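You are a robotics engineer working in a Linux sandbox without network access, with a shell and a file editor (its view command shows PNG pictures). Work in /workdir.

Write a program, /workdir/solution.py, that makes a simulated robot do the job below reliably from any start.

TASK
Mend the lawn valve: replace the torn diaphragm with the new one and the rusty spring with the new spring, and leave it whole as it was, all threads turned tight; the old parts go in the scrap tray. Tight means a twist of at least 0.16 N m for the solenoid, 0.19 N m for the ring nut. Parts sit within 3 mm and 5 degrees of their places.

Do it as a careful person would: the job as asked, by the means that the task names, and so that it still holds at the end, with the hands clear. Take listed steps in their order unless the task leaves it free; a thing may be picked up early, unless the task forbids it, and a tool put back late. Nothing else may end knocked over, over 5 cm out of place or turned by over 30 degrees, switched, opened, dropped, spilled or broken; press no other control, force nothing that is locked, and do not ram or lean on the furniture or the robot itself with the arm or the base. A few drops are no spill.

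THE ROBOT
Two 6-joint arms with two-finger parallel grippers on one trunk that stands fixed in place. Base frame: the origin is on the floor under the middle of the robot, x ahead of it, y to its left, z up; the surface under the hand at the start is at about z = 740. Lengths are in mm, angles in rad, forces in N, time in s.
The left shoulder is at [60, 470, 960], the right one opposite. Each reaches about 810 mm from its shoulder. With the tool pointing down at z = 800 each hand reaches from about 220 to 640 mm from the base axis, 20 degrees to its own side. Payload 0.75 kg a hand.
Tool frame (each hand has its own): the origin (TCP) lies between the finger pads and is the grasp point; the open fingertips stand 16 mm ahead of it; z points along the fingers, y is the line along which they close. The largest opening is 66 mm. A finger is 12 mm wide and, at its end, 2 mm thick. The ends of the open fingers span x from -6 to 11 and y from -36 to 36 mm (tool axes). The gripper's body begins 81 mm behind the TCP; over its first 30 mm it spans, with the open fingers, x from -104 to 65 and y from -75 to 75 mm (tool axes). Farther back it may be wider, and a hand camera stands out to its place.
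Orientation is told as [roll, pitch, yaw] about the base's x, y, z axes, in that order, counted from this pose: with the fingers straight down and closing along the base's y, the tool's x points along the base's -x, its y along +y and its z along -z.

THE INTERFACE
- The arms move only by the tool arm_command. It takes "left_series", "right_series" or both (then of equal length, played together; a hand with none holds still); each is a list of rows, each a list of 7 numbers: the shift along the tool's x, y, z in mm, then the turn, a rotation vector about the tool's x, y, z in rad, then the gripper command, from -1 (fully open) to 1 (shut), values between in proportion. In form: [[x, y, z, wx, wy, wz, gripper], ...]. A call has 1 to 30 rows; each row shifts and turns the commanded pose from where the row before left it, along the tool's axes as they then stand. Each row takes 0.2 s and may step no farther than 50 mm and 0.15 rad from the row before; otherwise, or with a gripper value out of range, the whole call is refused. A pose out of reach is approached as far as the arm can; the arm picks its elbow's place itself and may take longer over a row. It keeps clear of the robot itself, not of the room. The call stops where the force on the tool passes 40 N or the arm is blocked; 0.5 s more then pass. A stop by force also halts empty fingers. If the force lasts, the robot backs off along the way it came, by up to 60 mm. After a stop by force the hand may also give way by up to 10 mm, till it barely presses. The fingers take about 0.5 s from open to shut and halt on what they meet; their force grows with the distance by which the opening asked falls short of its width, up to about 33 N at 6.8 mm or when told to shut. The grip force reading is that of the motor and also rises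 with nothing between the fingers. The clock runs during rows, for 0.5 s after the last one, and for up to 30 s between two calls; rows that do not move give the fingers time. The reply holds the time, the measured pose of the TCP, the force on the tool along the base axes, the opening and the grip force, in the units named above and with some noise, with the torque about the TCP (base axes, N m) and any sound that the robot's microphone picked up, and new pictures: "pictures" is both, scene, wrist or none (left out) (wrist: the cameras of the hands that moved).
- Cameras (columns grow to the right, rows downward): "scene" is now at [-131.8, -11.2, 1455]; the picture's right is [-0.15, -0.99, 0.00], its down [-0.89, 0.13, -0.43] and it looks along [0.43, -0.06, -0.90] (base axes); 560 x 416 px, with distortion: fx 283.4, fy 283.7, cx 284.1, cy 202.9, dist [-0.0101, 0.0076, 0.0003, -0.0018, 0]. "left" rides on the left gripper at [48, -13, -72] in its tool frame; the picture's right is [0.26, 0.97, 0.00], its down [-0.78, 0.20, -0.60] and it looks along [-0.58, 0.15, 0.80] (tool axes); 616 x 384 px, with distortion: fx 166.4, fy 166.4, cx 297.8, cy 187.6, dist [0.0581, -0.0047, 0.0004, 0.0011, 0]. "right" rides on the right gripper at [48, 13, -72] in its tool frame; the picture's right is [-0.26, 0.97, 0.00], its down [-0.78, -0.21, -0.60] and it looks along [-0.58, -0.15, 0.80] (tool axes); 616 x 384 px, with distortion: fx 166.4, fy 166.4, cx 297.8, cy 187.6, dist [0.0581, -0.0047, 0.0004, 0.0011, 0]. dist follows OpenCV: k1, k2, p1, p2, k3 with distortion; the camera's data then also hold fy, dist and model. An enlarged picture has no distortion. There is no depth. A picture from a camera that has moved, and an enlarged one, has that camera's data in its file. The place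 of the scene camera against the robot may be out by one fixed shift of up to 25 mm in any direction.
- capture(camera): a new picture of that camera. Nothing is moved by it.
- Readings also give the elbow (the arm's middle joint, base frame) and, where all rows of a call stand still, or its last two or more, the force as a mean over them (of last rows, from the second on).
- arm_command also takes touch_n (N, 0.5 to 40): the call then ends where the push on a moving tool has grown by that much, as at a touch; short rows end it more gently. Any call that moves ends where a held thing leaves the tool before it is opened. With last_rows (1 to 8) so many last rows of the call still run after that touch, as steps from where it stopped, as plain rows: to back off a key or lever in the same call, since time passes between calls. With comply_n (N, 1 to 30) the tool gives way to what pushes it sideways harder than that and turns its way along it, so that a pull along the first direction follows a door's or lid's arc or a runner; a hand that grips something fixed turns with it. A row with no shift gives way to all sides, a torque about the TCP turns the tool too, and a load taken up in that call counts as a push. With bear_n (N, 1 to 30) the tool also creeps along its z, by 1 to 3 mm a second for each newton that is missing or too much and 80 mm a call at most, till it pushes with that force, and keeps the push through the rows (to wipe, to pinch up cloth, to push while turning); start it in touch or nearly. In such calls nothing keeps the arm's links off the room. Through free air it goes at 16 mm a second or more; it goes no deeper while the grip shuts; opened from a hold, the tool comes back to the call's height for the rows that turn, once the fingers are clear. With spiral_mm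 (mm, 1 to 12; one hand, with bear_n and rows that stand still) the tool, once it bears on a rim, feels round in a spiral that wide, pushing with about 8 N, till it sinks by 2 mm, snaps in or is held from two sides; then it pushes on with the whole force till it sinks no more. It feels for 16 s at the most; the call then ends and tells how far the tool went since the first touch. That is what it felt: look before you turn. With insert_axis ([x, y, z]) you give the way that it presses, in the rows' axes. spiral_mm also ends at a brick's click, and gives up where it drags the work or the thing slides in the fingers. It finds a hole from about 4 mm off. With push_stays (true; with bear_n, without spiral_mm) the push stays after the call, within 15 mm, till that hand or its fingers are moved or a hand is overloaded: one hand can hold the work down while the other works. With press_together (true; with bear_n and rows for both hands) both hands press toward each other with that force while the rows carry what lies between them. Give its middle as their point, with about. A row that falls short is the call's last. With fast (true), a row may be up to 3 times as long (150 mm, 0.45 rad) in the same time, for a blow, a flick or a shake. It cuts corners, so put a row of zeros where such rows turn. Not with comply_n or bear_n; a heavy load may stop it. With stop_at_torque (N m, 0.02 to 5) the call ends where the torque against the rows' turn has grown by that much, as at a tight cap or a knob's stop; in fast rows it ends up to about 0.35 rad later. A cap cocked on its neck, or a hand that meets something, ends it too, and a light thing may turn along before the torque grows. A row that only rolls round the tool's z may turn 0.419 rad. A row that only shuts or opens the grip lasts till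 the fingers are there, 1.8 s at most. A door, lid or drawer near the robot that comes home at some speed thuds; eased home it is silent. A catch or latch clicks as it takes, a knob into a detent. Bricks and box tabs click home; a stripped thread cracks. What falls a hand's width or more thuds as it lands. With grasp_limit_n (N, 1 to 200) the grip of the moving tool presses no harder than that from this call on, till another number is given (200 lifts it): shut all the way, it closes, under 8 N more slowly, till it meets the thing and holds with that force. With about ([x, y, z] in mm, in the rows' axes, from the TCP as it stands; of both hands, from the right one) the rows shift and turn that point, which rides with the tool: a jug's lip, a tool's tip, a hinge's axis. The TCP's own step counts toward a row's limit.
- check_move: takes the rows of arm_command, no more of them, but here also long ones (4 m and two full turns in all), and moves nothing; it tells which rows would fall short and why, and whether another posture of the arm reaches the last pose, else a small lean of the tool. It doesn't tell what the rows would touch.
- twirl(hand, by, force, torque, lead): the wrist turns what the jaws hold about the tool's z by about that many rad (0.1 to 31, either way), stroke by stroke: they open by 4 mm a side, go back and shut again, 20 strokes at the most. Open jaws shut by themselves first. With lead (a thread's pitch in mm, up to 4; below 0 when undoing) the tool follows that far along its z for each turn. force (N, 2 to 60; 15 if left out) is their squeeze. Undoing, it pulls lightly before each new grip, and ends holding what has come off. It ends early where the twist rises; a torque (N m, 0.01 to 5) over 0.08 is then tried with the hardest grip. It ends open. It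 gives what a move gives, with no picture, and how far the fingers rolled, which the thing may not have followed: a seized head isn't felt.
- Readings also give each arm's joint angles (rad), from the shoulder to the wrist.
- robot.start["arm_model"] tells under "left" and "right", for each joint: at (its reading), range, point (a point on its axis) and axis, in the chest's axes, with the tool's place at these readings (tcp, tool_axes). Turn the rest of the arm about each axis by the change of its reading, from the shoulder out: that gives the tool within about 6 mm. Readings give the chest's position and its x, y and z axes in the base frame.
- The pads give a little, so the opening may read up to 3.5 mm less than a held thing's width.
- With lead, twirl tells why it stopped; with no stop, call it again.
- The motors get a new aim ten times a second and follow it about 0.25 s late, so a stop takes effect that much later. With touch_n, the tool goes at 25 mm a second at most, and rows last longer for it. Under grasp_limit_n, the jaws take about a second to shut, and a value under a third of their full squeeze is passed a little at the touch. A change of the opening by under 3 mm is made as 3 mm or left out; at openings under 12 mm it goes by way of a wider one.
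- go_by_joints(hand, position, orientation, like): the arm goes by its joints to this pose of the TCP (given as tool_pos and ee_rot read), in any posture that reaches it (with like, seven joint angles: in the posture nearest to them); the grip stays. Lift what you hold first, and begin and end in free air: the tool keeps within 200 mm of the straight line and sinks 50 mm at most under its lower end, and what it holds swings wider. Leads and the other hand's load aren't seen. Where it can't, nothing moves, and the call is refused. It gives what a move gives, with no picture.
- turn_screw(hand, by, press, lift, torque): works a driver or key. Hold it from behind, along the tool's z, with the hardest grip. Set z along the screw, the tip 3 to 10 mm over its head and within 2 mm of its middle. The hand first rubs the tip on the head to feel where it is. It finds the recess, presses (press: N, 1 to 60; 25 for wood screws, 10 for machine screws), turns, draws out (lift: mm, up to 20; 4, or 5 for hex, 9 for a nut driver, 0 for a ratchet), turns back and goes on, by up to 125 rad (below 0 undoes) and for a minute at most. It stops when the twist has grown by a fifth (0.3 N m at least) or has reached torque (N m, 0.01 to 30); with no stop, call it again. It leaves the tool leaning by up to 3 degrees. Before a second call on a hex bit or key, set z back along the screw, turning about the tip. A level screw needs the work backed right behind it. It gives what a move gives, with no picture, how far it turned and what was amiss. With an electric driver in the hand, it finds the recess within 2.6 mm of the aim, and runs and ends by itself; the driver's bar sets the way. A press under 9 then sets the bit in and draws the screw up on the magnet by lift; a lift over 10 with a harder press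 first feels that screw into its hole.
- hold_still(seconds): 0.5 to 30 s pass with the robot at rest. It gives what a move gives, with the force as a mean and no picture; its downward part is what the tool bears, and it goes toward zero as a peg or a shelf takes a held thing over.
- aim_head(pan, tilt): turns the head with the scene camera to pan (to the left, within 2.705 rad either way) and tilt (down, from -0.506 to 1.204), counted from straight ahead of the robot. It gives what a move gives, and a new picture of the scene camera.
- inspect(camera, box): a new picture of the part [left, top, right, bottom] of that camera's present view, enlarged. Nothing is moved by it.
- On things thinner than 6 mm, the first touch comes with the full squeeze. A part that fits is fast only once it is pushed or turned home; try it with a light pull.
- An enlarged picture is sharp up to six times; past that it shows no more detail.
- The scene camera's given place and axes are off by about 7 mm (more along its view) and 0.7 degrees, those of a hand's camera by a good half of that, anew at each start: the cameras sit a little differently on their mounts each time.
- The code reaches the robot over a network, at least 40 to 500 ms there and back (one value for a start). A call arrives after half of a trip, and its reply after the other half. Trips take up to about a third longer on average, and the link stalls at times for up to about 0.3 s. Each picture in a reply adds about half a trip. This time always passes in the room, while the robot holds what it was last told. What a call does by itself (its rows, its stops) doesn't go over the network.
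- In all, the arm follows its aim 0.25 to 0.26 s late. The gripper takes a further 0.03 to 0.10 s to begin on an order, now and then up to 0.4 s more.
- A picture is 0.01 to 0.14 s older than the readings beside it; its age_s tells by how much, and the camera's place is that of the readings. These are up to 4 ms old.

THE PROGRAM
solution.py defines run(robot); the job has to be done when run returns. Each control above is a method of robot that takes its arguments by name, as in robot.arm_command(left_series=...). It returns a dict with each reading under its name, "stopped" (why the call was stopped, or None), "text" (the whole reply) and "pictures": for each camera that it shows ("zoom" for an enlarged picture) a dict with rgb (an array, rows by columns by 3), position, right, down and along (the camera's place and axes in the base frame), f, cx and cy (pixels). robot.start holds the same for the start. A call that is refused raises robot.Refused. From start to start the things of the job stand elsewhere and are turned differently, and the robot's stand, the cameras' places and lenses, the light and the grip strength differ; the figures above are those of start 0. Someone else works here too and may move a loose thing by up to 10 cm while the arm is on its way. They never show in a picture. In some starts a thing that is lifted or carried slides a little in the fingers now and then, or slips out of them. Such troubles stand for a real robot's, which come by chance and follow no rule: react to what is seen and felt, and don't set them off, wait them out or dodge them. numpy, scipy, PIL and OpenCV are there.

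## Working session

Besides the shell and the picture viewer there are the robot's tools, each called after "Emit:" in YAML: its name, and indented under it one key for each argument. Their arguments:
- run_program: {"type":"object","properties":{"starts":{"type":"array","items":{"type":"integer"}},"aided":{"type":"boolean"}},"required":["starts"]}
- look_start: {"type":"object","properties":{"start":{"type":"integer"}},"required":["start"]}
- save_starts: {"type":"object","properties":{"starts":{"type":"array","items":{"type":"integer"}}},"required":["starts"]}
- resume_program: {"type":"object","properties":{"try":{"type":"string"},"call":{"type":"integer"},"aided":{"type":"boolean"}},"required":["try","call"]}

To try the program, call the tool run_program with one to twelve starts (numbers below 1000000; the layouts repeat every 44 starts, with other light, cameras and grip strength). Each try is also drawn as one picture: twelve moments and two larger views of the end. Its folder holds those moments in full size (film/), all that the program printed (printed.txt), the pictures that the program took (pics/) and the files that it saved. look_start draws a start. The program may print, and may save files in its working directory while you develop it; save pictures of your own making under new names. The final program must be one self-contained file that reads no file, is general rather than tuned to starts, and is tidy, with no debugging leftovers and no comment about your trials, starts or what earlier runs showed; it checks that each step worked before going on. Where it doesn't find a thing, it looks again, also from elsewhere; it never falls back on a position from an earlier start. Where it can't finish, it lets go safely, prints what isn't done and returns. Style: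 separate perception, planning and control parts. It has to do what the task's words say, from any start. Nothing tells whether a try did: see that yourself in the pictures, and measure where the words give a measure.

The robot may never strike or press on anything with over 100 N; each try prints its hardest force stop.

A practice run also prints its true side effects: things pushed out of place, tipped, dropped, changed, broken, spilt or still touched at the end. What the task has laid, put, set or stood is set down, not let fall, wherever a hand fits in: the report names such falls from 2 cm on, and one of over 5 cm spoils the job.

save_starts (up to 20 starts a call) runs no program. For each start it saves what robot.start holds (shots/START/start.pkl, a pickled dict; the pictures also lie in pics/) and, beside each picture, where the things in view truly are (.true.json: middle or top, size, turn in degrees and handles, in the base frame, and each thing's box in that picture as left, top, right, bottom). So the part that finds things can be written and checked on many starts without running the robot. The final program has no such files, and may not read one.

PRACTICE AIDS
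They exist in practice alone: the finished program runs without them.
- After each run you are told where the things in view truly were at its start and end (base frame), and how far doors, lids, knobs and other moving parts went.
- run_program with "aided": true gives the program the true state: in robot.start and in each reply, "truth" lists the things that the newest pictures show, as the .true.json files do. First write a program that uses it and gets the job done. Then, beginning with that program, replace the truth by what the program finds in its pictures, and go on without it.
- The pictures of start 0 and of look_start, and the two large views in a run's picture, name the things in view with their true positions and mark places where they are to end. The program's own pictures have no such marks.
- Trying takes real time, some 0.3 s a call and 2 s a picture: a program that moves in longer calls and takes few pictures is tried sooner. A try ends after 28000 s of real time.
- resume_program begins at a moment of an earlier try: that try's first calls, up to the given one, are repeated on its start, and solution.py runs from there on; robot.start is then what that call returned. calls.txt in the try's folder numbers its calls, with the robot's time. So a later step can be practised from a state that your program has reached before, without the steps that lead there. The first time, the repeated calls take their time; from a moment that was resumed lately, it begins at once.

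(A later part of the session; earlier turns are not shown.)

```bash
cd /workdir && cat src/g_job.py
```

```text
# ======================================================================== control: the job

NOMINAL_BENCH = 740.0
TRAVEL_HEIGHT = 190.0
ON_AXIS = PAD * [0, 0, 1]
# The twist to be read at the wrist (N m): well over what is asked, since the reading includes the joint's friction.
NUT_TORQUE = 0.6
SOLENOID_TORQUE = 0.4
SOLENOID_HOME = 0.5     # more than its thread's drag takes, so that it is on its seat


class Job:
    def __init__(self, robot):
        self.link = Link(robot)
        self.head = Head(self.link)
        self.hands = [Hand(self.link, side) for side in ('left', 'right')]
        self.out = list(self.hands)       # the hands that are over the bench
        self.bench = self.worker = None

    @property
    def level(self):
        return self.bench.level if self.bench else NOMINAL_BENCH

    def other(self, hand):
        return self.hands[hand is self.hands[0]]

    def holder(self):
        return next((hand for hand in self.hands if hand.hold), None)

    # ---- getting about

    def rise(self, hand):
        here = hand.pose()
        if here.p[2] < self.level + TRAVEL_HEIGHT - 15:
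            hand.move(Pose(at_height(here.p, self.level + TRAVEL_HEIGHT), here.R))

    def go_home(self, hand):
        if hand in self.out:
            self.rise(hand)
            hand.move(hand.down(np.array([300, hand.shoulder[1], self.level + 260])), step=42)
            self.out.remove(hand)

    def travel(self, hand, tool, height=TRAVEL_HEIGHT):
        """Go over everything on the bench to above a pose."""
        self.go_home(self.other(hand))
        self.out = [hand]
        self.rise(hand)
        if not hand.hold:
            hand.rebase()
        hand.move(Pose(at_height(tool.p, self.level + height), tool.R), step=30 if hand.hold else 42)

    def travel_toward(self, hand, place, height):
        """Go as near to above a place as the hand gets pointing down."""
        distance = np.clip(apart(place, hand.shoulder), 230, 555)
        self.travel(hand, hand.down(hand.shoulder + distance * heading(hand.bearing(place))), height)

    # ---- looking for things

    def look_round(self, hand, place):
        self.travel_toward(hand, place, 230)
        for view in hand.look_about():
            yield hand, [view]

    def lookouts(self, near=None):
        """Cameras, each with its pictures, from one viewpoint after another: near a place, from the head, then all over."""
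        if near is not None:
            hand = min(self.hands, key=lambda h: apart(near, h.shoulder) - 100 * (h in self.out))
            yield from self.look_round(hand, near)
        for hand in self.hands:
            self.go_home(hand)
        self.head.aim(0, 0.95)
        yield self.head, [self.head.look(corners([390, y, self.level], [240, 200, 0])) for y in (20, 400, -360)]
        for hand, side in zip(self.hands, (1, -1)):
            for x, y in ((250, 300), (270, 80), (450, 250), (330, 500)):
                yield from self.look_round(hand, np.array([x, y * side, 0]))

    def locate(self, part):
        """Make sure that it is known where a part is."""
        bench, near = self.bench, self.bench.hints.get(part)
        if part in bench.places or part in bench.inside or self.holder():
            return
        if near is not None and apart(near, bench.valve.p) < 90 and self.find_in_valve(part):
            return
        for eye, views in self.lookouts(near):
            for place in [p for p in patches(views, part, self.level) if not bench.is_taken(p, part)][:3 * len(views)]:
                if self.find_at(eye, part, Pose(place)):
                    return
        bench.mistaken.clear()
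        raise Lost(f'the {part.name} is nowhere to be seen')

    def find_at(self, eye, part, guess):
        view = eye.look(corners(middle_of(part, guess), part.radius + 22))
        found = fit_part([view], part, guess, 18)
        pose = grounded(view, part, found.pose, self.level)
        if is_convincing(view, part, found) and not self.bench.is_taken(middle_of(part, pose), part):
            self.bench.places[part] = pose
        return part in self.bench.places

    def find_in_valve(self, part):
        """Look into the valve from two sides for a part that sits in its seat or lies awry on the valve."""
        hand = self.worker
        hand.opening = part.opening
        if hand not in self.out or apart(hand.pose().p, self.bench.valve.p) > 15:
            self.over_valve(part)
        hand.move(hover(self.at_valve(part, part.seat + 5), part), step=15)
        self.recheck_valve()
        seat = self.bench.in_valve(part.seat)
        views = self.two_looks(hand, part, seat, -np.copysign(1.6, hand.aim[5]))
        found = fit_in_valve(views, part, seat)
        if found.share < 0.5 or not has_look(views[0], part, found.pose, True):
            return False
        if is_seated(part, found.pose, seat):
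            self.bench.inside.append(part)
        else:
            self.bench.places[part] = found.pose
        return True

    def find_tray(self):
        for _, views in self.lookouts(self.bench.tray and self.bench.tray.p):
            for view in views:
                for tray in oblongs(view, red, TRAY, self.level):
                    if view.sees(tray.at(corners(0, TRAY * [1, 1, 0]))).mean() > 0.7:
                        self.bench.tray = tray
                        return
        raise Trouble('the scrap tray is nowhere to be seen')

    def find_valve(self):
        for eye, views in self.lookouts(self.bench.valve.p):
            for guess in [guess for view in views for guess in oblongs(view, grey, PLATE, self.level)[:2]]:
                if apart(guess.p, self.bench.valve.p) < 220:
                    found = fit_plate(eye.look(guess.at(corners(0, PLATE + 20))), guess, 20)
                    if found.share > 0.6:
                        self.bench.valve = found.pose
                        return
        raise Trouble('the valve is nowhere to be seen')

    # ---- getting its bearings

    def whole_valve_from(self, eye, guesses):
        for guess in guesses:
            found = fit_whole_valve(eye.look(guess.at(corners(UP * 30, PLATE + [35, 35, 25]))), guess)
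            if found.share > 0.65 and found.pose.tilt < 0.2:
                return found.pose
        return None

    def valve_in_scene(self):
        for pan, tilt in ((0, 0.95), (0, 0.7), (0.4, 0.95), (-0.4, 0.95)):
            valve = self.whole_valve_from(self.head, oblongs(self.head.aim(pan, tilt), grey, PLATE, self.level)[:3])
            if valve:
                return valve
        raise Trouble('the valve is nowhere to be seen')

    def introduce(self, hand, guess):
        """Let a hand find its camera's mount from its fingers, and its tilt from the valve. Returns the valve as it sees it."""
        self.travel_toward(hand, guess.p, 230)
        calibrated = False
        for angle in (0, 0.8, -0.8, 1.6, -1.6):
            hand.roll_to(angle)
            calibrated = calibrated or hand.calibrate()
            valve = calibrated and (self.whole_valve_from(hand, [guess])
                                    or self.whole_valve_from(hand, oblongs(hand.look(), grey, PLATE, self.level)[:2]))
            if valve:
                seen = hand.pose().inverse() @ valve
                hand.level_by(valve.axis)
                return upright(hand.pose() @ seen)
        raise Trouble(f'the {hand.side} hand cannot make out ' + ('the valve' if calibrated else 'its fingers'))

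    def get_bearings(self):
        for hand in self.hands:
            self.go_home(hand)
        in_scene = guess = self.valve_in_scene()
        self.bench = None
        for hand in sorted(self.hands, key=lambda h: apart(h.shoulder, in_scene.p)):
            valve = self.introduce(hand, upright(guess))
            self.bench = self.bench or Bench(valve)
            guess = self.bench.valve
            hand.shift = hand.shift + guess.p - valve.p
            views = list(hand.look_about())
            hand.gains = white_balance(views, guess.p)
            for view in views:
                view.balance(hand.gains)
                self.bench.note_bare(view)
        self.head.shift = self.head.shift + guess.p - in_scene.p
        self.head.gains = white_balance([self.head.view_of(self.head.picture)], guess.p)
        left, right = (apart(hand.shoulder, guess.p) for hand in self.hands)
        self.worker = self.hands[bool(left > UPRIGHT_REACH and right < left)]
        return True

    def sight_worker(self):
        """Refine the working hand's tilt and camera from two pictures of the valve taken half a turn apart."""
        hand, bench = self.worker, self.bench
        self.over_valve(BONNET)
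        hand.move(self.at_valve(BONNET, VALVE_HEIGHT + 24 - BONNET.pinch, ON_AXIS))
        angle = np.clip(hand.aim[5] % np.pi, 0.45, 2.7)
        views = []
        for roll in sorted((angle, angle - np.pi), key=lambda a: abs(a - hand.aim[5])):
            hand.roll_to(roll)
            views.append(hand.look(bench.valve.at(np.vstack([corners(0, PLATE + 8), UP * (VALVE_HEIGHT + 25)]))))
        plates = [fit_freely(view, plate_shape, bench.valve) for view in views]
        if min(plate.share for plate in plates) < 0.6:
            raise Trouble('the valve is not where it was')
        seen = views[0].tool.inverse() @ Pose((plates[0].pose.p + plates[1].pose.p) / 2, plates[0].pose.R)
        hand.level_by(plates[0].pose.axis + plates[1].pose.axis)
        views = [hand.place_view(view) for view in views]
        cap = fit(views, cap_shape, upright(views[0].tool @ seen), (4, 2, 0.8), 10, 1e-4)
        places = [fit_plate(view, cap.pose, 4).pose.p for view in views]
        middle = np.mean(places, 0)
        if cap.share < 0.6 or apart(middle, cap.pose.p) > 4:
            raise Trouble('the solenoid is not where it belongs')
        hand.sight_in(np.mean([view.tool.local(p) for view, p in zip(views, places)], 0),
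                      np.mean([view.tool.local(middle) for view in views], 0))
        bench.valve = Pose(middle, cap.pose.R)

    def draw_near(self):
        """Slide the valve a little toward the working arm where that would have to stretch for it."""
        hand = self.worker
        self.sight_worker()
        short = -hand.spare_reach(self.at_valve(NUT, NUT.seat, ON_AXIS))
        if short > -5:
            self.grip_to_turn(NUT, 0.0)
            before = hand.pose().at(ON_AXIS)
            hand.draw(-heading(hand.bearing(before)) * min(short + 20, 36), ON_AXIS)
            self.bench.valve = self.bench.valve.shifted((hand.pose().at(ON_AXIS) - before) * [1, 1, 0])
            hand.grip(OPEN)
            self.sight_worker()
        return True

    def take_stock(self):
        self.find_tray()
        for part in SPARES:
            self.locate(part)
        return True

    # ---- at the valve

    def at_valve(self, part, height, pad=PAD):
        """The working hand's pose with the part, held or to be gripped, upright at this height on the valve's axis."""
        hand, valve = self.worker, self.bench.in_valve(height)
        if hand.hold:
            return Pose(valve.p, valve.R @ turn(UP * across_pipe(hand, valve))) @ hand.hold.pose.inverse()
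        return gripping(part, valve, across_pipe(hand, valve), pad=pad)

    def see_valve(self, reach=5):
        """Look at the valve's plate from where the working hand is; tells whether it is still about there."""
        hand = self.worker
        view = hand.look(self.bench.valve.at(corners(0, PLATE + reach + 4)))
        if hand.hold:
            view.blockers += hulls_of(hand.hold.part, view.tool @ hand.hold.pose)
        found = fit_plate(view, self.bench.valve, reach)
        if found.share > 0.6:
            self.bench.valve = found.pose
        return found.share > 0.6

    def recheck_valve(self):
        if not self.see_valve():
            raise Trouble('the valve is not where it was')

    def over_valve(self, part):
        for _ in range(3):
            self.travel(self.worker, self.at_valve(part, 0))
            if self.see_valve(10):
                return
            self.find_valve()
        raise Trouble('the valve cannot be made out from above')

    def close_in(self, part, angle=None):
        """Bring the open fingers round a part that sits in the valve; one that is to be turned, with the wrist at an angle.

        The empty hand only turns above the part, where the fingers cannot catch on its ribs."""
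        hand, pad, clear = self.worker, PAD if angle is None else ON_AXIS, part.height - part.pinch + 9
        if hand.opening == 0:
            hand.grip(part.opening)
            hand.move(hand.pose().shifted(UP * (clear + 11)), step=15)
            hand.roll_to(hand.joints_for(self.at_valve(part, part.seat, pad))[5])
        else:
            hand.opening = part.opening
            self.over_valve(part)
            hand.move(self.at_valve(part, part.seat + clear + 11, pad))
        self.recheck_valve()
        tool = self.at_valve(part, part.seat, pad)
        if angle is not None:
            tool = tool @ rolled(hand.joints_for(tool)[5] - angle)
            hand.roll_to(angle)
        hand.settle(tool.shifted(UP * clear), 1.0, 2.5, pad)
        hand.settle(tool, 0.9, 1.7, pad)

    def squeeze(self, hand, part, force=None):
        if abs(hand.grip(0, force or part.force) - part.width) > 3.5:
            width = hand.width
            hand.grip(part.opening)
            raise Trouble(f'the fingers closed to {width:.0f} mm, not on the {part.name}')

    def take_out(self, part):
        hand, bench = self.worker, self.bench
        self.close_in(part)
        bench.forget(part, bench.valve.p)
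        self.squeeze(hand, part)
        self.note_hold(hand, part, bench.in_valve(part.seat))
        here = hand.pose()
        for rise in np.arange(10, part.entry - part.seat + 20, 10):
            hand.move(here.shifted(UP * rise), step=12)
            if hand.pose().p[2] - here.p[2] < rise - 14:
                hand.move(here, step=12)
                self.let_go(hand)
                bench.forget(part, bench.valve.p)
                bench.undone -= 4 * (part is BONNET)
                raise Trouble(f'the {part.name} does not come out')
        self.rise(hand)
        self.check_hold(hand)

    def grip_to_turn(self, part, angle):
        self.close_in(part, angle)
        self.squeeze(self.worker, part)

    def turn_nut(self, action, *arguments, **options):
        """Let the hand that grips the nut do a turning action, and count how far it turns."""
        before = self.worker.joints()[5]
        result = action(*arguments, **options)
        self.bench.undone += self.worker.joints()[5] - before
        return result

    def unscrew_nut(self):
        hand, bench = self.worker, self.bench
        while bench.undone < NUT_THREAD + 1.5:
            self.grip_to_turn(bench.nut, -hand.ROLL_END)
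            if not self.turn_nut(hand.roll, -2 * hand.ROLL_END, may_stop=True, stop_at_torque=0.8):
                raise Trouble('the ring nut sticks')
< truncated lines 330-333 >
...sert(self, part):
        """Let the held part down into the valve; where it will not go, it is set aside to be gripped anew."""
        hand = self.worker
        for offset in (0, 1.3, -1.3):
            self.over_valve(part)
            self.check_hold(hand)
            if not is_straight(hand.hold):
                return
            hand.move(self.at_valve(part, part.entry + 16), step=20)
            self.recheck_valve()
            foot, aside = hand.hold.pose.p, offset * heading(hand.pose().yaw)
            hand.settle(self.at_valve(part, part.entry + 4).shifted(aside), 0.6, 2.0, foot)
            if hand.lower(self.at_valve(part, part.seat - 1).shifted(aside), foot, steer=7) < 5:
                self.let_go(hand)
                self.bench.forget(part, self.bench.valve.p)
                return
            hand.move(self.at_valve(part, part.entry + 10), step=8)
        self.put_aside(hand, hand)
        raise Trouble(f'the {part.name} does not go in')

    # ---- picking up and setting down

    def note_hold(self, hand, part, pose):
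        """The fingers have closed on a part that had this pose, and so have centred and straightened it between them."""
        local = hand.pose().inverse() @ pose
        axis, pinch = unit(local.axis * [1, 0, 1]), local.at(UP * part.pinch) * [1, 0, 1]
        if axis[2] > 0 and part in SPRINGS:
            axis, pinch = -axis, local.at(UP * (part.height - part.pinch)) * [1, 0, 1]
        self.bench.forget(part, pose.p)
        hand.hold = Hold(part, Pose(pinch - axis * part.pinch, np.column_stack([np.cross([0, 1, 0], axis), [0, 1, 0], axis])))

    def check_hold(self, hand):
        part, held = hand.hold
        view = hand.look((hand.pose() @ held).at(corners(UP * part.height / 2, [part.radius + 5] * 2 + [part.height / 2 + 5])))
        found = fit_held(view, part, held, hand.width)
        if found.share > 0.5:
            hand.hold = Hold(part, found.pose)

    def two_looks(self, hand, part, pose, roll):
        box = corners(middle_of(part, pose), [part.radius + 18] * 2 + [part.height / 2 + 8])
        views = [hand.look(box)]
        if roll:
            hand.roll(-roll)
            views.append(hand.look(box))
        return views

    def best_grasp(self, hand, part, options):
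        self.go_home(self.other(hand))
        for _, tool in options[:30]:
            if hand.can_take(Pose(at_height(tool.p, self.level + TRAVEL_HEIGHT), tool.R), hover(tool, part), tool):
                return tool
        return None

    def side_look(self, hand, part, tool):
        """A roll from which the hand, over a grasp, gets a second view of the part."""
        above, room = hover(tool, part), Room(self.bench, part)
        for roll in (1.6, -1.6, 0.9, -0.9):
            aside = above @ rolled(roll)
            if (abs(hand.joints_for(above)[5] - roll) < hand.ROLL_END
                    and np.isfinite(room.crowding(aside))
                    and not DECK.hides((aside @ hand.mount).p, corners(tool.at(PAD), 0.6 * part.radius)).any()
                    and hand.can_take(above, aside)):
                return roll
        return 0

    def pick(self, part, liked):
        """Pick up a loose part, with the liked hand unless the other holds it much better.

        Where the part turns out to lie otherwise than was thought, only its place is put right."""
        bench, pose = self.bench, self.bench.places[part]
        options = {hand: grasps(hand, bench, part, pose) for hand in self.hands}
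        able = sorted((hand for hand in self.hands if options[hand]),
                      key=lambda hand: options[hand][0][0] + (hand is not liked) * (1.2 if liked is self.worker else 9))
        hand, tool = next(((h, t) for h in able for t in [self.best_grasp(h, part, options[h])] if t), (None, None))
        bench.forget(part, pose.p)
        if not tool:
            raise Trouble(f'neither hand can get at the {part.name}')
        hand.opening = part.opening
        if hand not in self.out or apart(hand.pose().p, hover(tool, part).p) > 40:
            self.travel(hand, hover(tool, part))
        roll = self.side_look(hand, part, tool)
        hand.move(hover(tool, part) @ rolled(roll), step=20)
        views = self.two_looks(hand, part, pose, roll)
        in_valve = apart(middle_of(part, pose), bench.valve.p) < 15
        found = fit_in_valve(views, part, pose) if in_valve else fit_part(views, part, pose, 26)
        if found.share < 0.5 or not has_look(views[0], part, found.pose, True):
            bench.mistaken.append((part, pose.p))
            return
        shift = middle_of(part, found.pose) - middle_of(part, pose)
        axis = found.pose.axis * (np.sign(found.pose.axis @ pose.axis) if part in SPRINGS else 1)
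        if norm(shift) > 6 or angle_between(axis, pose.axis) > 0.12:
            bench.places[part] = found.pose
            return
        tool = Pose(middle_of(part, found.pose), swing(pose.axis, axis)) @ tool.shifted(-middle_of(part, pose))
        hand.settle(tool.shifted(-tool.axis * (part.height - part.pinch + 9)), 1.5, 2.5)
        hand.settle(tool, 0.8, 1.3)
        self.squeeze(hand, part)
        self.note_hold(hand, part, found.pose)
        hand.move(lifted(hand.pose(), part), step=12)
        self.rise(hand)
        self.check_hold(hand)

    def take(self, part, liked):
        if part in self.bench.inside:
            self.take_out(part)
        else:
            self.pick(part, liked)

    def let_go(self, hand):
        part, held = hand.hold
        self.bench.places[part], self.bench.facing[part], hand.hold = hand.pose() @ held, hand.pose().yaw, None
        hand.grip(part.opening)
        hand.move(hand.pose().shifted(UP * (part.height - part.pinch + 12)), step=12)

    def release_for(self, hand, place):
        self.go_home(self.other(hand))
        for tool in releases(hand, self.bench, place)[:12]:
            if hand.can_take(Pose(at_height(tool.p, self.level + TRAVEL_HEIGHT), tool.R), tool):
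                return tool
        return None

    def set_down(self, hand, places, doubt):
        """Set the held part down at the first of the places that the hand gets at.

        It feels for the ground up to doubt mm under where that should be."""
        part = hand.hold.part
        self.rise(hand)
        place, tool = next(((p, t) for p in places for t in [self.release_for(hand, p)] if t), (None, None))
        if not tool:
            raise Trouble(f'there is no place in reach for the {part.name}')
        self.bench.spoilt.append(place)
        resting = tool @ hand.hold.pose
        self.travel(hand, tool)
        hand.move(tool.shifted(UP * 35))
        self.check_hold(hand)
        tool, foot = resting @ hand.hold.pose.inverse(), hand.hold.pose.p
        hand.settle(tool.shifted(UP * 11), 3, 2.5, foot)
        if all(hand.lower(tool.shifted(-UP * doubt), foot) > doubt + leeway for leeway in (5, 8 + 2 * len(self.bench.spoilt))):
            raise Trouble(f'something is in the way of the {part.name}')
        self.let_go(hand)
        self.bench.places[part] = Pose(at_height(self.bench.places[part].p, resting.p[2]), resting.R)
        self.bench.spoilt.pop()

    def put_aside(self, hand, fetcher):
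        part = hand.hold.part
        places = free_places(self.bench, part, hand, fetcher, self.other(hand))[:8]
        if part is NEW_SPRING and is_crosswise(hand.hold):
            places.sort(key=lambda place: np.round(regrip_cost(fetcher, self.bench, part, place)))
        self.set_down(hand, places, 9)

    def put_in_tray(self, hand):
        part = hand.hold.part
        self.find_tray()
        self.set_down(hand, tray_places(self.bench, hand), 3)
        self.look_again(hand, part)

    def look_again(self, hand, part):
        """See whether a part and the tray are where they are thought to be."""
        pose = self.bench.places[part]
        self.find_tray()
        self.bench.forget(part, pose.p)
        if hand in self.out:
            self.find_at(hand, part, pose)

    # ---- the steps: each does the next thing that is needed, and tells whether it is complete

    def open_valve(self):
        self.locate(BONNET)
        place = self.bench.places.get(BONNET)
        if place and apart(place.p, self.bench.valve.p) > 75:
            return True
        if self.holder():
            self.put_aside(self.holder(), self.worker)
        elif BONNET in self.bench.inside and self.bench.undone < NUT_THREAD + 1.5:
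            self.unscrew_nut()
        else:
            self.take(BONNET, self.worker)
        return False

    def scrap(self, part):
        self.locate(part)
        place, hand = self.bench.places.get(part), self.holder()
        if place and self.bench.in_tray(middle_of(part, place), 0.8 * part.radius):
            return True
        nearest = min(self.hands, key=lambda h: apart(h.shoulder, self.bench.tray.p))
        if not hand:
            self.take(part, nearest)
        elif hand is nearest:
            self.put_in_tray(hand)
        else:
            self.put_aside(hand, nearest)
        return False

    def put_in(self, part):
        self.locate(part)
        hand = self.holder()
        if part in self.bench.inside:
            self.bench.undone = NUT_THREAD
            return True
        if not hand:
            self.take(part, self.worker)
        elif hand is self.worker and is_straight(hand.hold):
            self.insert(part)
        else:
            self.put_aside(hand, self.worker)
        return False

    def screw_down_nut(self):
        hand, bench, tight = self.worker, self.bench, False
        while not tight and bench.undone > -9:
            self.grip_to_turn(bench.nut, hand.ROLL_END)
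            hand.move(hand.pose().shifted(-UP * 3), step=10)
            easy = min(bench.undone - 1.2, hand.aim[5] + hand.ROLL_END)
            free = easy <= 0 or self.turn_nut(hand.roll, easy, 0.3, may_stop=True, stop_at_torque=0.25)
            if not free or hand.aim[5] > 0.1 - hand.ROLL_END:
                tight = self.turn_nut(hand.screw_home, NUT_TORQUE, 0.025)
        hand.grip(OPEN)
        self.rise(hand)
        if not tight:
            bench.undone = NUT_THREAD
            raise Trouble('the ring nut does not take its thread')
        if bench.undone > 3:
            self.unscrew_nut()
            bench.undone = NUT_THREAD
            raise Trouble('the ring nut binds before it is down')
        return True

    def seat_nut_anew(self):
        hand = self.worker
        self.grip_to_turn(NUT, 0.0)
        self.turn_nut(hand.roll, -2.0, may_stop=True, stop_at_torque=1.0)
        hand.grip(OPEN)
        self.rise(hand)
        self.screw_down_nut()

    def tighten_solenoid(self):
        """The solenoid takes a twist only while the nut clamps the bonnet, which otherwise turns along with it."""
        hand = self.worker
        for start, end in ((1.0, 0.75), (1.0, 0.75), (hand.ROLL_END, -hand.ROLL_END)):
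            self.grip_to_turn(BONNET, start)
            tight = hand.screw_home(SOLENOID_TORQUE, 0.007, end)
            if tight:
                hand.twist_to(SOLENOID_HOME, 0.005, 30)
            hand.grip(BONNET.opening)
            self.rise(hand)
            if tight:
                return True
            self.seat_nut_anew()
        raise Trouble('the solenoid does not get tight')

    def check_valve(self):
        self.bench.forget(BONNET, self.bench.valve.p)
        self.find_in_valve(BONNET)
        if BONNET not in self.bench.inside:
            raise Trouble('the bonnet is not seen to sit right')
        return True

    def clear_hands(self):
        for hand in self.hands:
            self.go_home(hand)
        return True

    def steps(self):
        return [
            ('find the valve', self.get_bearings),
            ('find the spares and the scrap tray', self.take_stock),
            ('bring the valve within easy reach', self.draw_near),
            ('take off the ring nut and the bonnet', self.open_valve),
            ('scrap the rusty spring', self.scrap, OLD_SPRING),
            ('scrap the torn diaphragm', self.scrap, OLD_DIAPHRAGM),
            ('put in the new diaphragm', self.put_in, NEW_DIAPHRAGM),
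            ('put in the new spring', self.put_in, NEW_SPRING),
            ('put the bonnet back', self.put_in, BONNET),
            ('screw the ring nut tight', self.screw_down_nut),
            ('turn the solenoid tight', self.tighten_solenoid),
            ('check the closed valve', self.check_valve),
            ('take the hands away', self.clear_hands),
        ]

    # ---- when things go wrong

    def back_off(self):
        for hand in list(self.out):
            if not hand.hold and hand.opening == 0:
                hand.grip(min(hand.width + 16, OPEN))
            self.rise(hand)
            hand.rebase()

    def see_through(self, step, *arguments):
        """Repeat a step till it is complete, backing off after each trouble."""
        troubles, shaken = [], False
        for _ in range(24):
            try:
                if shaken:
                    self.back_off()
                shaken = False
                if step(*arguments):
                    return
            except (Trouble, self.link.robot.Refused) as trouble:
                if isinstance(trouble, Slip):
                    self.bench.forget(trouble.part, trouble.tool.p)
                    self.bench.facing[trouble.part] = trouble.tool.yaw
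                troubles, shaken = troubles + [trouble], True
                if len(troubles) > 4 or sum(isinstance(t, Lost) for t in troubles) > 1:
                    raise
                print(f'Trying again: {trouble}.')
        raise Trouble('it does not come to an end')

    def give_up(self):
        """Set down what is held, where there is room for it, and take the hands away."""
        for action in (self.back_off, self.empty_hands, self.empty_hands, self.back_off, self.clear_hands):
            with suppress(Trouble, self.link.robot.Refused):
                action()

    def empty_hands(self):
        if self.holder():
            self.put_aside(self.holder(), self.holder())

    def do_all(self):
        """Work through the steps; returns those that are not done. A lost old part does not hold up the mending."""
        steps, not_done = self.steps(), []
        for number, (name, step, *arguments) in enumerate(steps):
            try:
                self.see_through(step, *arguments)
            except (Trouble, self.link.robot.Refused) as trouble:
                not_done.append(f'{name} ({trouble})')
                if not (isinstance(trouble, Lost) and step == self.scrap):
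                    self.give_up()
                    return not_done + [later for later, *_ in steps[number + 1:-1]]
        return not_done


def run(robot):
    not_done = Job(robot).do_all()
    print('Not done: ' + '; '.join(not_done) + '.' if not_done else 'The valve is mended and the old parts are in the scrap tray.')
```

```bash
cd /workdir && cat src/f_plan.py && cat dev/o426.py
```

```text
# ======================================================================== planning: grasps, releases and free places

UPRIGHT_REACH = 575.0     # from the shoulder, with the tool pointing straight down at the bench
LEANING_REACH = 690.0
LEANS = (0.0, -0.2, 0.2, -0.35, 0.35, -0.5, 0.5, -0.7, 0.7, -0.9)     # of the tool against a part's axis; below 0 the camera dips
CROSSWISE = -np.pi / 2
YAWS = np.arange(24) * np.pi / 12


class Bench:
    """What is known of the work: the valve, the parts in it, the places of the loose ones, and where it is bare."""

    def __init__(self, valve):
        self.valve, self.tray = valve, None
        self.inside = [OLD_DIAPHRAGM, OLD_SPRING, BONNET]
        self.places = {}      # of the loose parts whose place is known
        self.hints = {}       # where to look first for the others
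        self.spoilt = []      # places where setting down has failed
        self.mistaken = []    # parts, each with a place where something else has been taken for it
        self.undone = 0.0     # how far the ring nut is turned back from its seat
        self.facing = {}      # the tool's yaw when each part last left it
        self.chart = Chart(self.level, 4.0)
        self.looks, self.sightings, self.redness = np.zeros((3,) + self.chart.points.shape[:2])

    @property
    def level(self):
        return self.valve.p[2]

    def in_valve(self, height):
        return self.valve.shifted(UP * height)

    @property
    def nut(self):
        """The ring nut, with the height at which it now sits."""
        return NUT._replace(seat=NUT.seat + np.clip(self.undone, 0, NUT_THREAD) * NUT_PITCH / (2 * np.pi))

    def forget(self, part, near):
        self.places.pop(part, None)
        self.inside = [thing for thing in self.inside if thing is not part]
        self.hints[part] = near

    def in_tray(self, place, margin=0):
        return bool((np.abs(self.tray.local(place)) < TRAY - margin)[:2].all())

    def note_bare(self, view):
        hue = self.chart.lay(view, wood_hue, np.nan)
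        wood = np.isfinite(hue)
        if wood.sum() > 500:
            self.looks += self.chart.seen(view)
            self.sightings[wood] += 1
            self.redness[wood] += hue[wood] - np.median(hue[wood])

    @property
    def bare(self):
        """Where the bench's own wood has been seen; boards that lie on it are redder."""
        redness = cv2.blur(self.redness, (5, 5)) / np.maximum(cv2.blur(self.sightings, (5, 5)), 0.1)
        boards = cv2.dilate(cv2.erode((redness > 0.06).astype(np.uint8), disc(6)), disc(10))
        return (self.sightings > 0.45 * self.looks) & (boards == 0)

    def fixture_gaps(self):
        """How far each place of the chart is from the valve and from the tray."""
        return [(np.abs(pose.local(self.chart.points)) - size)[..., :2].max(-1)
                for pose, size in ((self.valve, PLATE), (self.tray, TRAY))]

    @property
    def clutter(self):
        """How high an unknown thing may stand at each place of the chart: the wider it is, the higher."""
        unknown = (self.sightings <= 0.45 * self.looks) & (self.chart.points[..., 0] > DECK_EDGE + 60)
        unknown &= np.min(self.fixture_gaps(), 0) > 25
        depth = self.chart.distance_from(cv2.morphologyEx(unknown.astype(np.uint8), cv2.MORPH_OPEN, disc(3)) == 0)
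        return np.minimum(4.5 * depth, 270)

    def is_taken(self, place, part):
        """Whether what is seen at a place is known to be something other than this part."""
        if part in SPARES and part not in self.hints and self.in_tray(place):
            return True
        return (any(apart(place, pose.p) < 0.8 * thing.radius for thing, pose in self.places.items())
                or sum(thing is part and apart(place, wrong) < 25 for thing, wrong in self.mistaken) > 1)


class Room:
    """What a hand has to keep clear of while it handles a part."""
    BODY = np.array([[x, y, z] for x in np.linspace(-104, 65, 8) for y in np.linspace(-75, 75, 7) for z in (-81, -111)]
                    + [[60, y, -62] for y in (-35, 0, 35)] + [[x, y, -200] for x in (-45, 45) for y in (-45, 45)])

    def __init__(self, bench, part):
        self.chart, self.clutter, self.level = bench.chart, bench.level + bench.clutter, bench.level
        if part in bench.places:
            self.level = min(self.level, lowest(part, bench.places[part]))
        valve = [block(-PLATE * [1, 1, 0], PLATE), drum(27, 0, 64), PIPE_HULL] + (TOP_HULLS if BONNET in bench.inside else [])
        self.hulls = [DECK.placed(Pose([-6, 0, 0]))] + [hull.placed(bench.valve) for hull in valve]
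        self.hulls += [hull for thing, pose in bench.places.items() if thing is not part for hull in hulls_of(thing, pose)]
        self.fingers = np.array([[FINGER_MIDDLE + x, side * min(part.opening / 2 + y, 75), FINGER_END - back]
                                 for back in (0, 10, 20, 35, 50, 65, 80) for x in (-5.1 - 0.34 * back, 4.8 + 0.21 * back)
                                 for y in (0.1 * back, 1.7 + 0.44 * back) for side in (-1, 1)])

    def crowding(self, tool):
        """A cost that grows as the hand comes near the bench or a thing on it, and is infinite where it would hit one."""
        body = tool.at(self.BODY)
        points = np.vstack([tool.at(self.fingers), body])
        gap = min([hull.gap(points) for hull in self.hulls] + [2 * (points[:, 2].min() - self.level) + 6])
        doubt = ramp((self.clutter[self.chart.cells(body)] - body[:, 2]).max(), -10, 60)
        return np.inf if gap < 0 else 3 * max(0.0, 1 - gap / 20) ** 2 + 1.2 * doubt


def awkwardness(hand, tool):
    """A cost for tilting and rolling the tool, infinite beyond the arm's reach."""
    roll = wrap(tool.yaw - hand.down(tool.p).yaw)
    short = max(0.0, 5 - hand.spare_reach(tool))
    return np.inf if short > 10 else angle_between(tool.axis, -UP) + 0.12 * abs(roll) + 0.05 * short


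def hover(tool, part):
    """The pose from which the hand looks at a part and then comes down on it."""
    return tool.shifted(-tool.axis * (part.height - part.pinch + 30))


def lifted(tool, part):
    """The pose to which the hand first lifts a part: off the bench, and out from under the edge of the robot's body."""
    return tool.shifted([max(0.0, DECK_EDGE + part.radius + 20 - tool.at(PAD)[0]), 0, 30])


def gripping(part, pose, yaw=0.0, lean=0.0, pad=PAD):
    R = pose.R @ pointing_down(yaw) @ turn([0, lean, 0])
    return Pose(pose.at(UP * part.pinch) - R @ pad, R)


def grasps(hand, bench, part, pose):
    """Tool poses that grip a loose part, with their costs, best first.

    A straight hold is worth most. Held crosswise, a lying spring can only be laid down again, which does for scrap."""
    room, middle, options = Room(bench, part), middle_of(part, pose), []
    lying = part in SPRINGS and pose.tilt > 0.8
    axes, leans = [pose.axis], {lean: 1 + 2 * abs(lean) if lean else 0 for lean in LEANS if lean <= 0 or not lying}
    if lying:
        axes, leans[CROSSWISE] = [pose.axis, -pose.axis], 0 if part in SCRAP else 6
    for axis in axes:
        R = tipped(angle_between(axis, UP), np.arctan2(axis[1], axis[0]))
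        laid = Pose(middle - axis * part.height / 2, R)
        for lean, drawback in leans.items():
            for yaw in YAWS:
                tool = gripping(part, laid, yaw, lean)
                cost = drawback + awkwardness(hand, tool)
                if part is BONNET:     # gripped as it was left, it goes back facing as it did
                    cost += abs(wrap(tool.yaw - bench.facing.get(part, tool.yaw)))
                if np.isfinite(cost) and tool.axis[2] < -0.6:
                    cost += room.crowding(tool)
                    cost += 2 * DECK.hides((hover(tool, part) @ hand.mount).p, corners(middle, part.radius)).mean()
                    options.append((cost, tool))
    return sorted((option for option in options if np.isfinite(option[0])), key=lambda option: option[0])


def lying_at(part, place, toward):
    return Pose(place + UP * part.radius, tipped(np.pi / 2, toward)) @ Pose(-UP * part.height / 2)


def releases(hand, bench, place):
    """Tool poses that stand the held part at a place, best first.

    A spring that is held crosswise is laid square to the arm, since it can then be gripped aslant and stood up."""
    part, held = hand.hold
    poses = [Pose(place, turn(UP * yaw)) for yaw in YAWS]
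    if is_crosswise(hand.hold):
        poses = [lying_at(part, place, yaw) @ rolled(spin) for spin in (0, np.pi) for yaw in YAWS]
    room, tools = Room(bench, part), [pose @ held.inverse() for pose in poses]
    costs = [awkwardness(hand, tool) + room.crowding(tool) + abs(pose.axis @ heading(hand.bearing(place)))
             for pose, tool in zip(poses, tools)]
    return [tools[i] for i in np.argsort(costs) if np.isfinite(costs[i])]


def regrip_cost(hand, bench, part, place):
    """The cost of the best grasp of a spring that lies at a place, square to the arm."""
    options = grasps(hand, bench, part, lying_at(part, place, hand.bearing(place) + np.pi / 2))
    return options[0][0] if options else np.inf


def across_pipe(hand, valve):
    """The yaw of the tool, against the valve's, at which its camera sees both ends of the valve's plate."""
    return min((-np.pi / 2, np.pi / 2), key=lambda yaw: abs(wrap(valve.yaw + yaw - hand.bearing(valve.p))))


def free_places(bench, part, setter, fetcher, other):
    """Places to set a part down, best first: roomy, handy for the hand that is to fetch it, and out of the way."""
    points, distance_from = bench.chart.points, bench.chart.distance_from
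    taken = cv2.morphologyEx((~bench.bare).astype(np.uint8), cv2.MORPH_OPEN, disc(3))
    maybe_tall = cv2.morphologyEx(taken, cv2.MORPH_OPEN, disc(18)).astype(bool) & (points[..., 0] > 260)
    gaps = [distance_from(taken > 0), points[..., 0] - DECK_EDGE - 30] + bench.fixture_gaps()
    gaps += [apart(points, pose.p) - 1.5 * thing.radius - 10 for thing, pose in bench.places.items() if thing is not part]
    gaps += [apart(points, place) for place in bench.spoilt]
    room = np.min(gaps, 0) - max(part.opening / 2, part.radius)
    cost = 0.05 * apart(points, bench.valve.p) - np.minimum(room, 45)
    cost += 0.4 * np.maximum(0, 130 - distance_from(maybe_tall))
    cost += 0.3 * np.maximum(0, apart(points, fetcher.shoulder) - UPRIGHT_REACH + 10)
    cost += 0.3 * np.maximum(0, apart(points, setter.shoulder) - UPRIGHT_REACH + 15)
    cost += 0.3 * np.maximum(0, 270 - apart(points, setter.shoulder))
    if part is BONNET:
        cost += 0.5 * np.maximum(0, 155 - apart(points, bench.valve.p))
        cost += 0.1 * np.maximum(0, LEANING_REACH + 60 - apart(points, other.shoulder))
    farthest = LEANING_REACH if part in SCRAP else UPRIGHT_REACH + 5
    usable = (room > 8) & (apart(points, setter.shoulder) < UPRIGHT_REACH + 5) & (apart(points, fetcher.shoulder) < farthest)
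    score = np.where(usable, 500 - cost, 0).astype(np.float32)
    return [at_height(points[cell], bench.level) for cell in bench.chart.peaks(score, 1, 16)]


def tray_places(bench, hand):
    """Places on the tray's floor, best first: clear of what lies there, then near the hand's shoulder."""
    def cost(place):
        crowded = sum(max(0.0, thing.radius + 40 - apart(place, pose.p)) for thing, pose in bench.places.items())
        return crowded + 0.1 * apart(place, hand.shoulder) + sum(100 for bad in bench.spoilt if apart(place, bad) < 25)

    return sorted((bench.tray.at([x, y, TRAY_FLOOR]) for x in (-32, 32, 0) for y in (-9, 9)), key=cost)


def is_straight(hold):
    return angle_between(hold.pose.axis, -UP) < 0.14


def is_crosswise(hold):
    return abs(hold.pose.axis[2]) < 0.4
import sys, json, pickle, numpy as np, os
from PIL import Image
src=''.join(open('/workdir/src/'+f).read() for f in sorted(os.listdir('/workdir/src')) if f.endswith('.py'))
exec(src+open('/workdir/dev/dbg.py').read())
say=lambda *a: None; DBG.keep=False
st=pickle.load(open('/workdir/runs/062_start426/stash_5.pkl','rb'))
class Rb: start=st['start']
job=restore(Rb,'062_start426',5); b=job.bench; hand=job.hands[0]
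b.inside=[NEW_DIAPHRAGM]; b.places.pop(NEW_DIAPHRAGM,None)
def load(n,kind='zoom',run='061_start426'):
    p=json.load(open(f'/workdir/runs/{run}/pics/{n:03d}_{kind}.json')); p['rgb']=np.array(Image.open(f'/workdir/runs/{run}/pics/{n:03d}_{kind}.png').convert('RGB')); return p
def view(n):
    # the zoom's axes are those of the camera
    p=load(n); v=View(p,gains=hand.gains)
    tool=(v.camera@hand.nominal_mount.inverse()).shifted(hand.camera_bias)
    v.joints=hand.chain.solve(tool,hand.joints_for(tool))
    job.link.readings=dict(job.link.readings,left_gripper_width=NEW_SPRING.opening)
    return hand.place_view(v)
P=NEW_SPRING
def desc(pose): a=pose.axis; return 'mid %s az %.0f el %.0f'%(middle_of(P,pose),np.degrees(np.arctan2(a[1],a[0]))%180,np.degrees(np.arcsin(a[2]*(1 if a[1]>0 else -1))))
if __name__=='__main__':
    def first(n):
        v=view(n); c=v.camera; d=c.R@np.array([*((v.size/2-v.matrix[:2,2])/v.matrix[0,0]),1]); g=Pose(c.p+d*(751-c.p[2])/d[2]-UP*11)
        f=fit_part([v],P,g,18); pose=grounded(v,P,f.pose,b.level); print(n,desc(pose),'share %.2f'%f.share); return pose
    for n0,pairs in ((438,[(445,447)]),(461,[(468,470),(474,476),(480,482),(487,489),(493,495),(499,501),(505,507)])):
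        pose=first(n0)
        for a,c in pairs:
            vs=[view(a),view(c)]; f=fit_part(vs,P,pose,26)
            axis=f.pose.axis*np.sign(f.pose.axis@pose.axis)
            print(a,desc(f.pose),'share %.2f'%f.share,'shift %.1f angle %.2f'%(norm(middle_of(P,f.pose)-middle_of(P,pose)),angle_between(axis,pose.axis)),'tool',vs[1].tool.p,'tilt',tl(-vs[1].tool.axis))
            pose=f.pose
```

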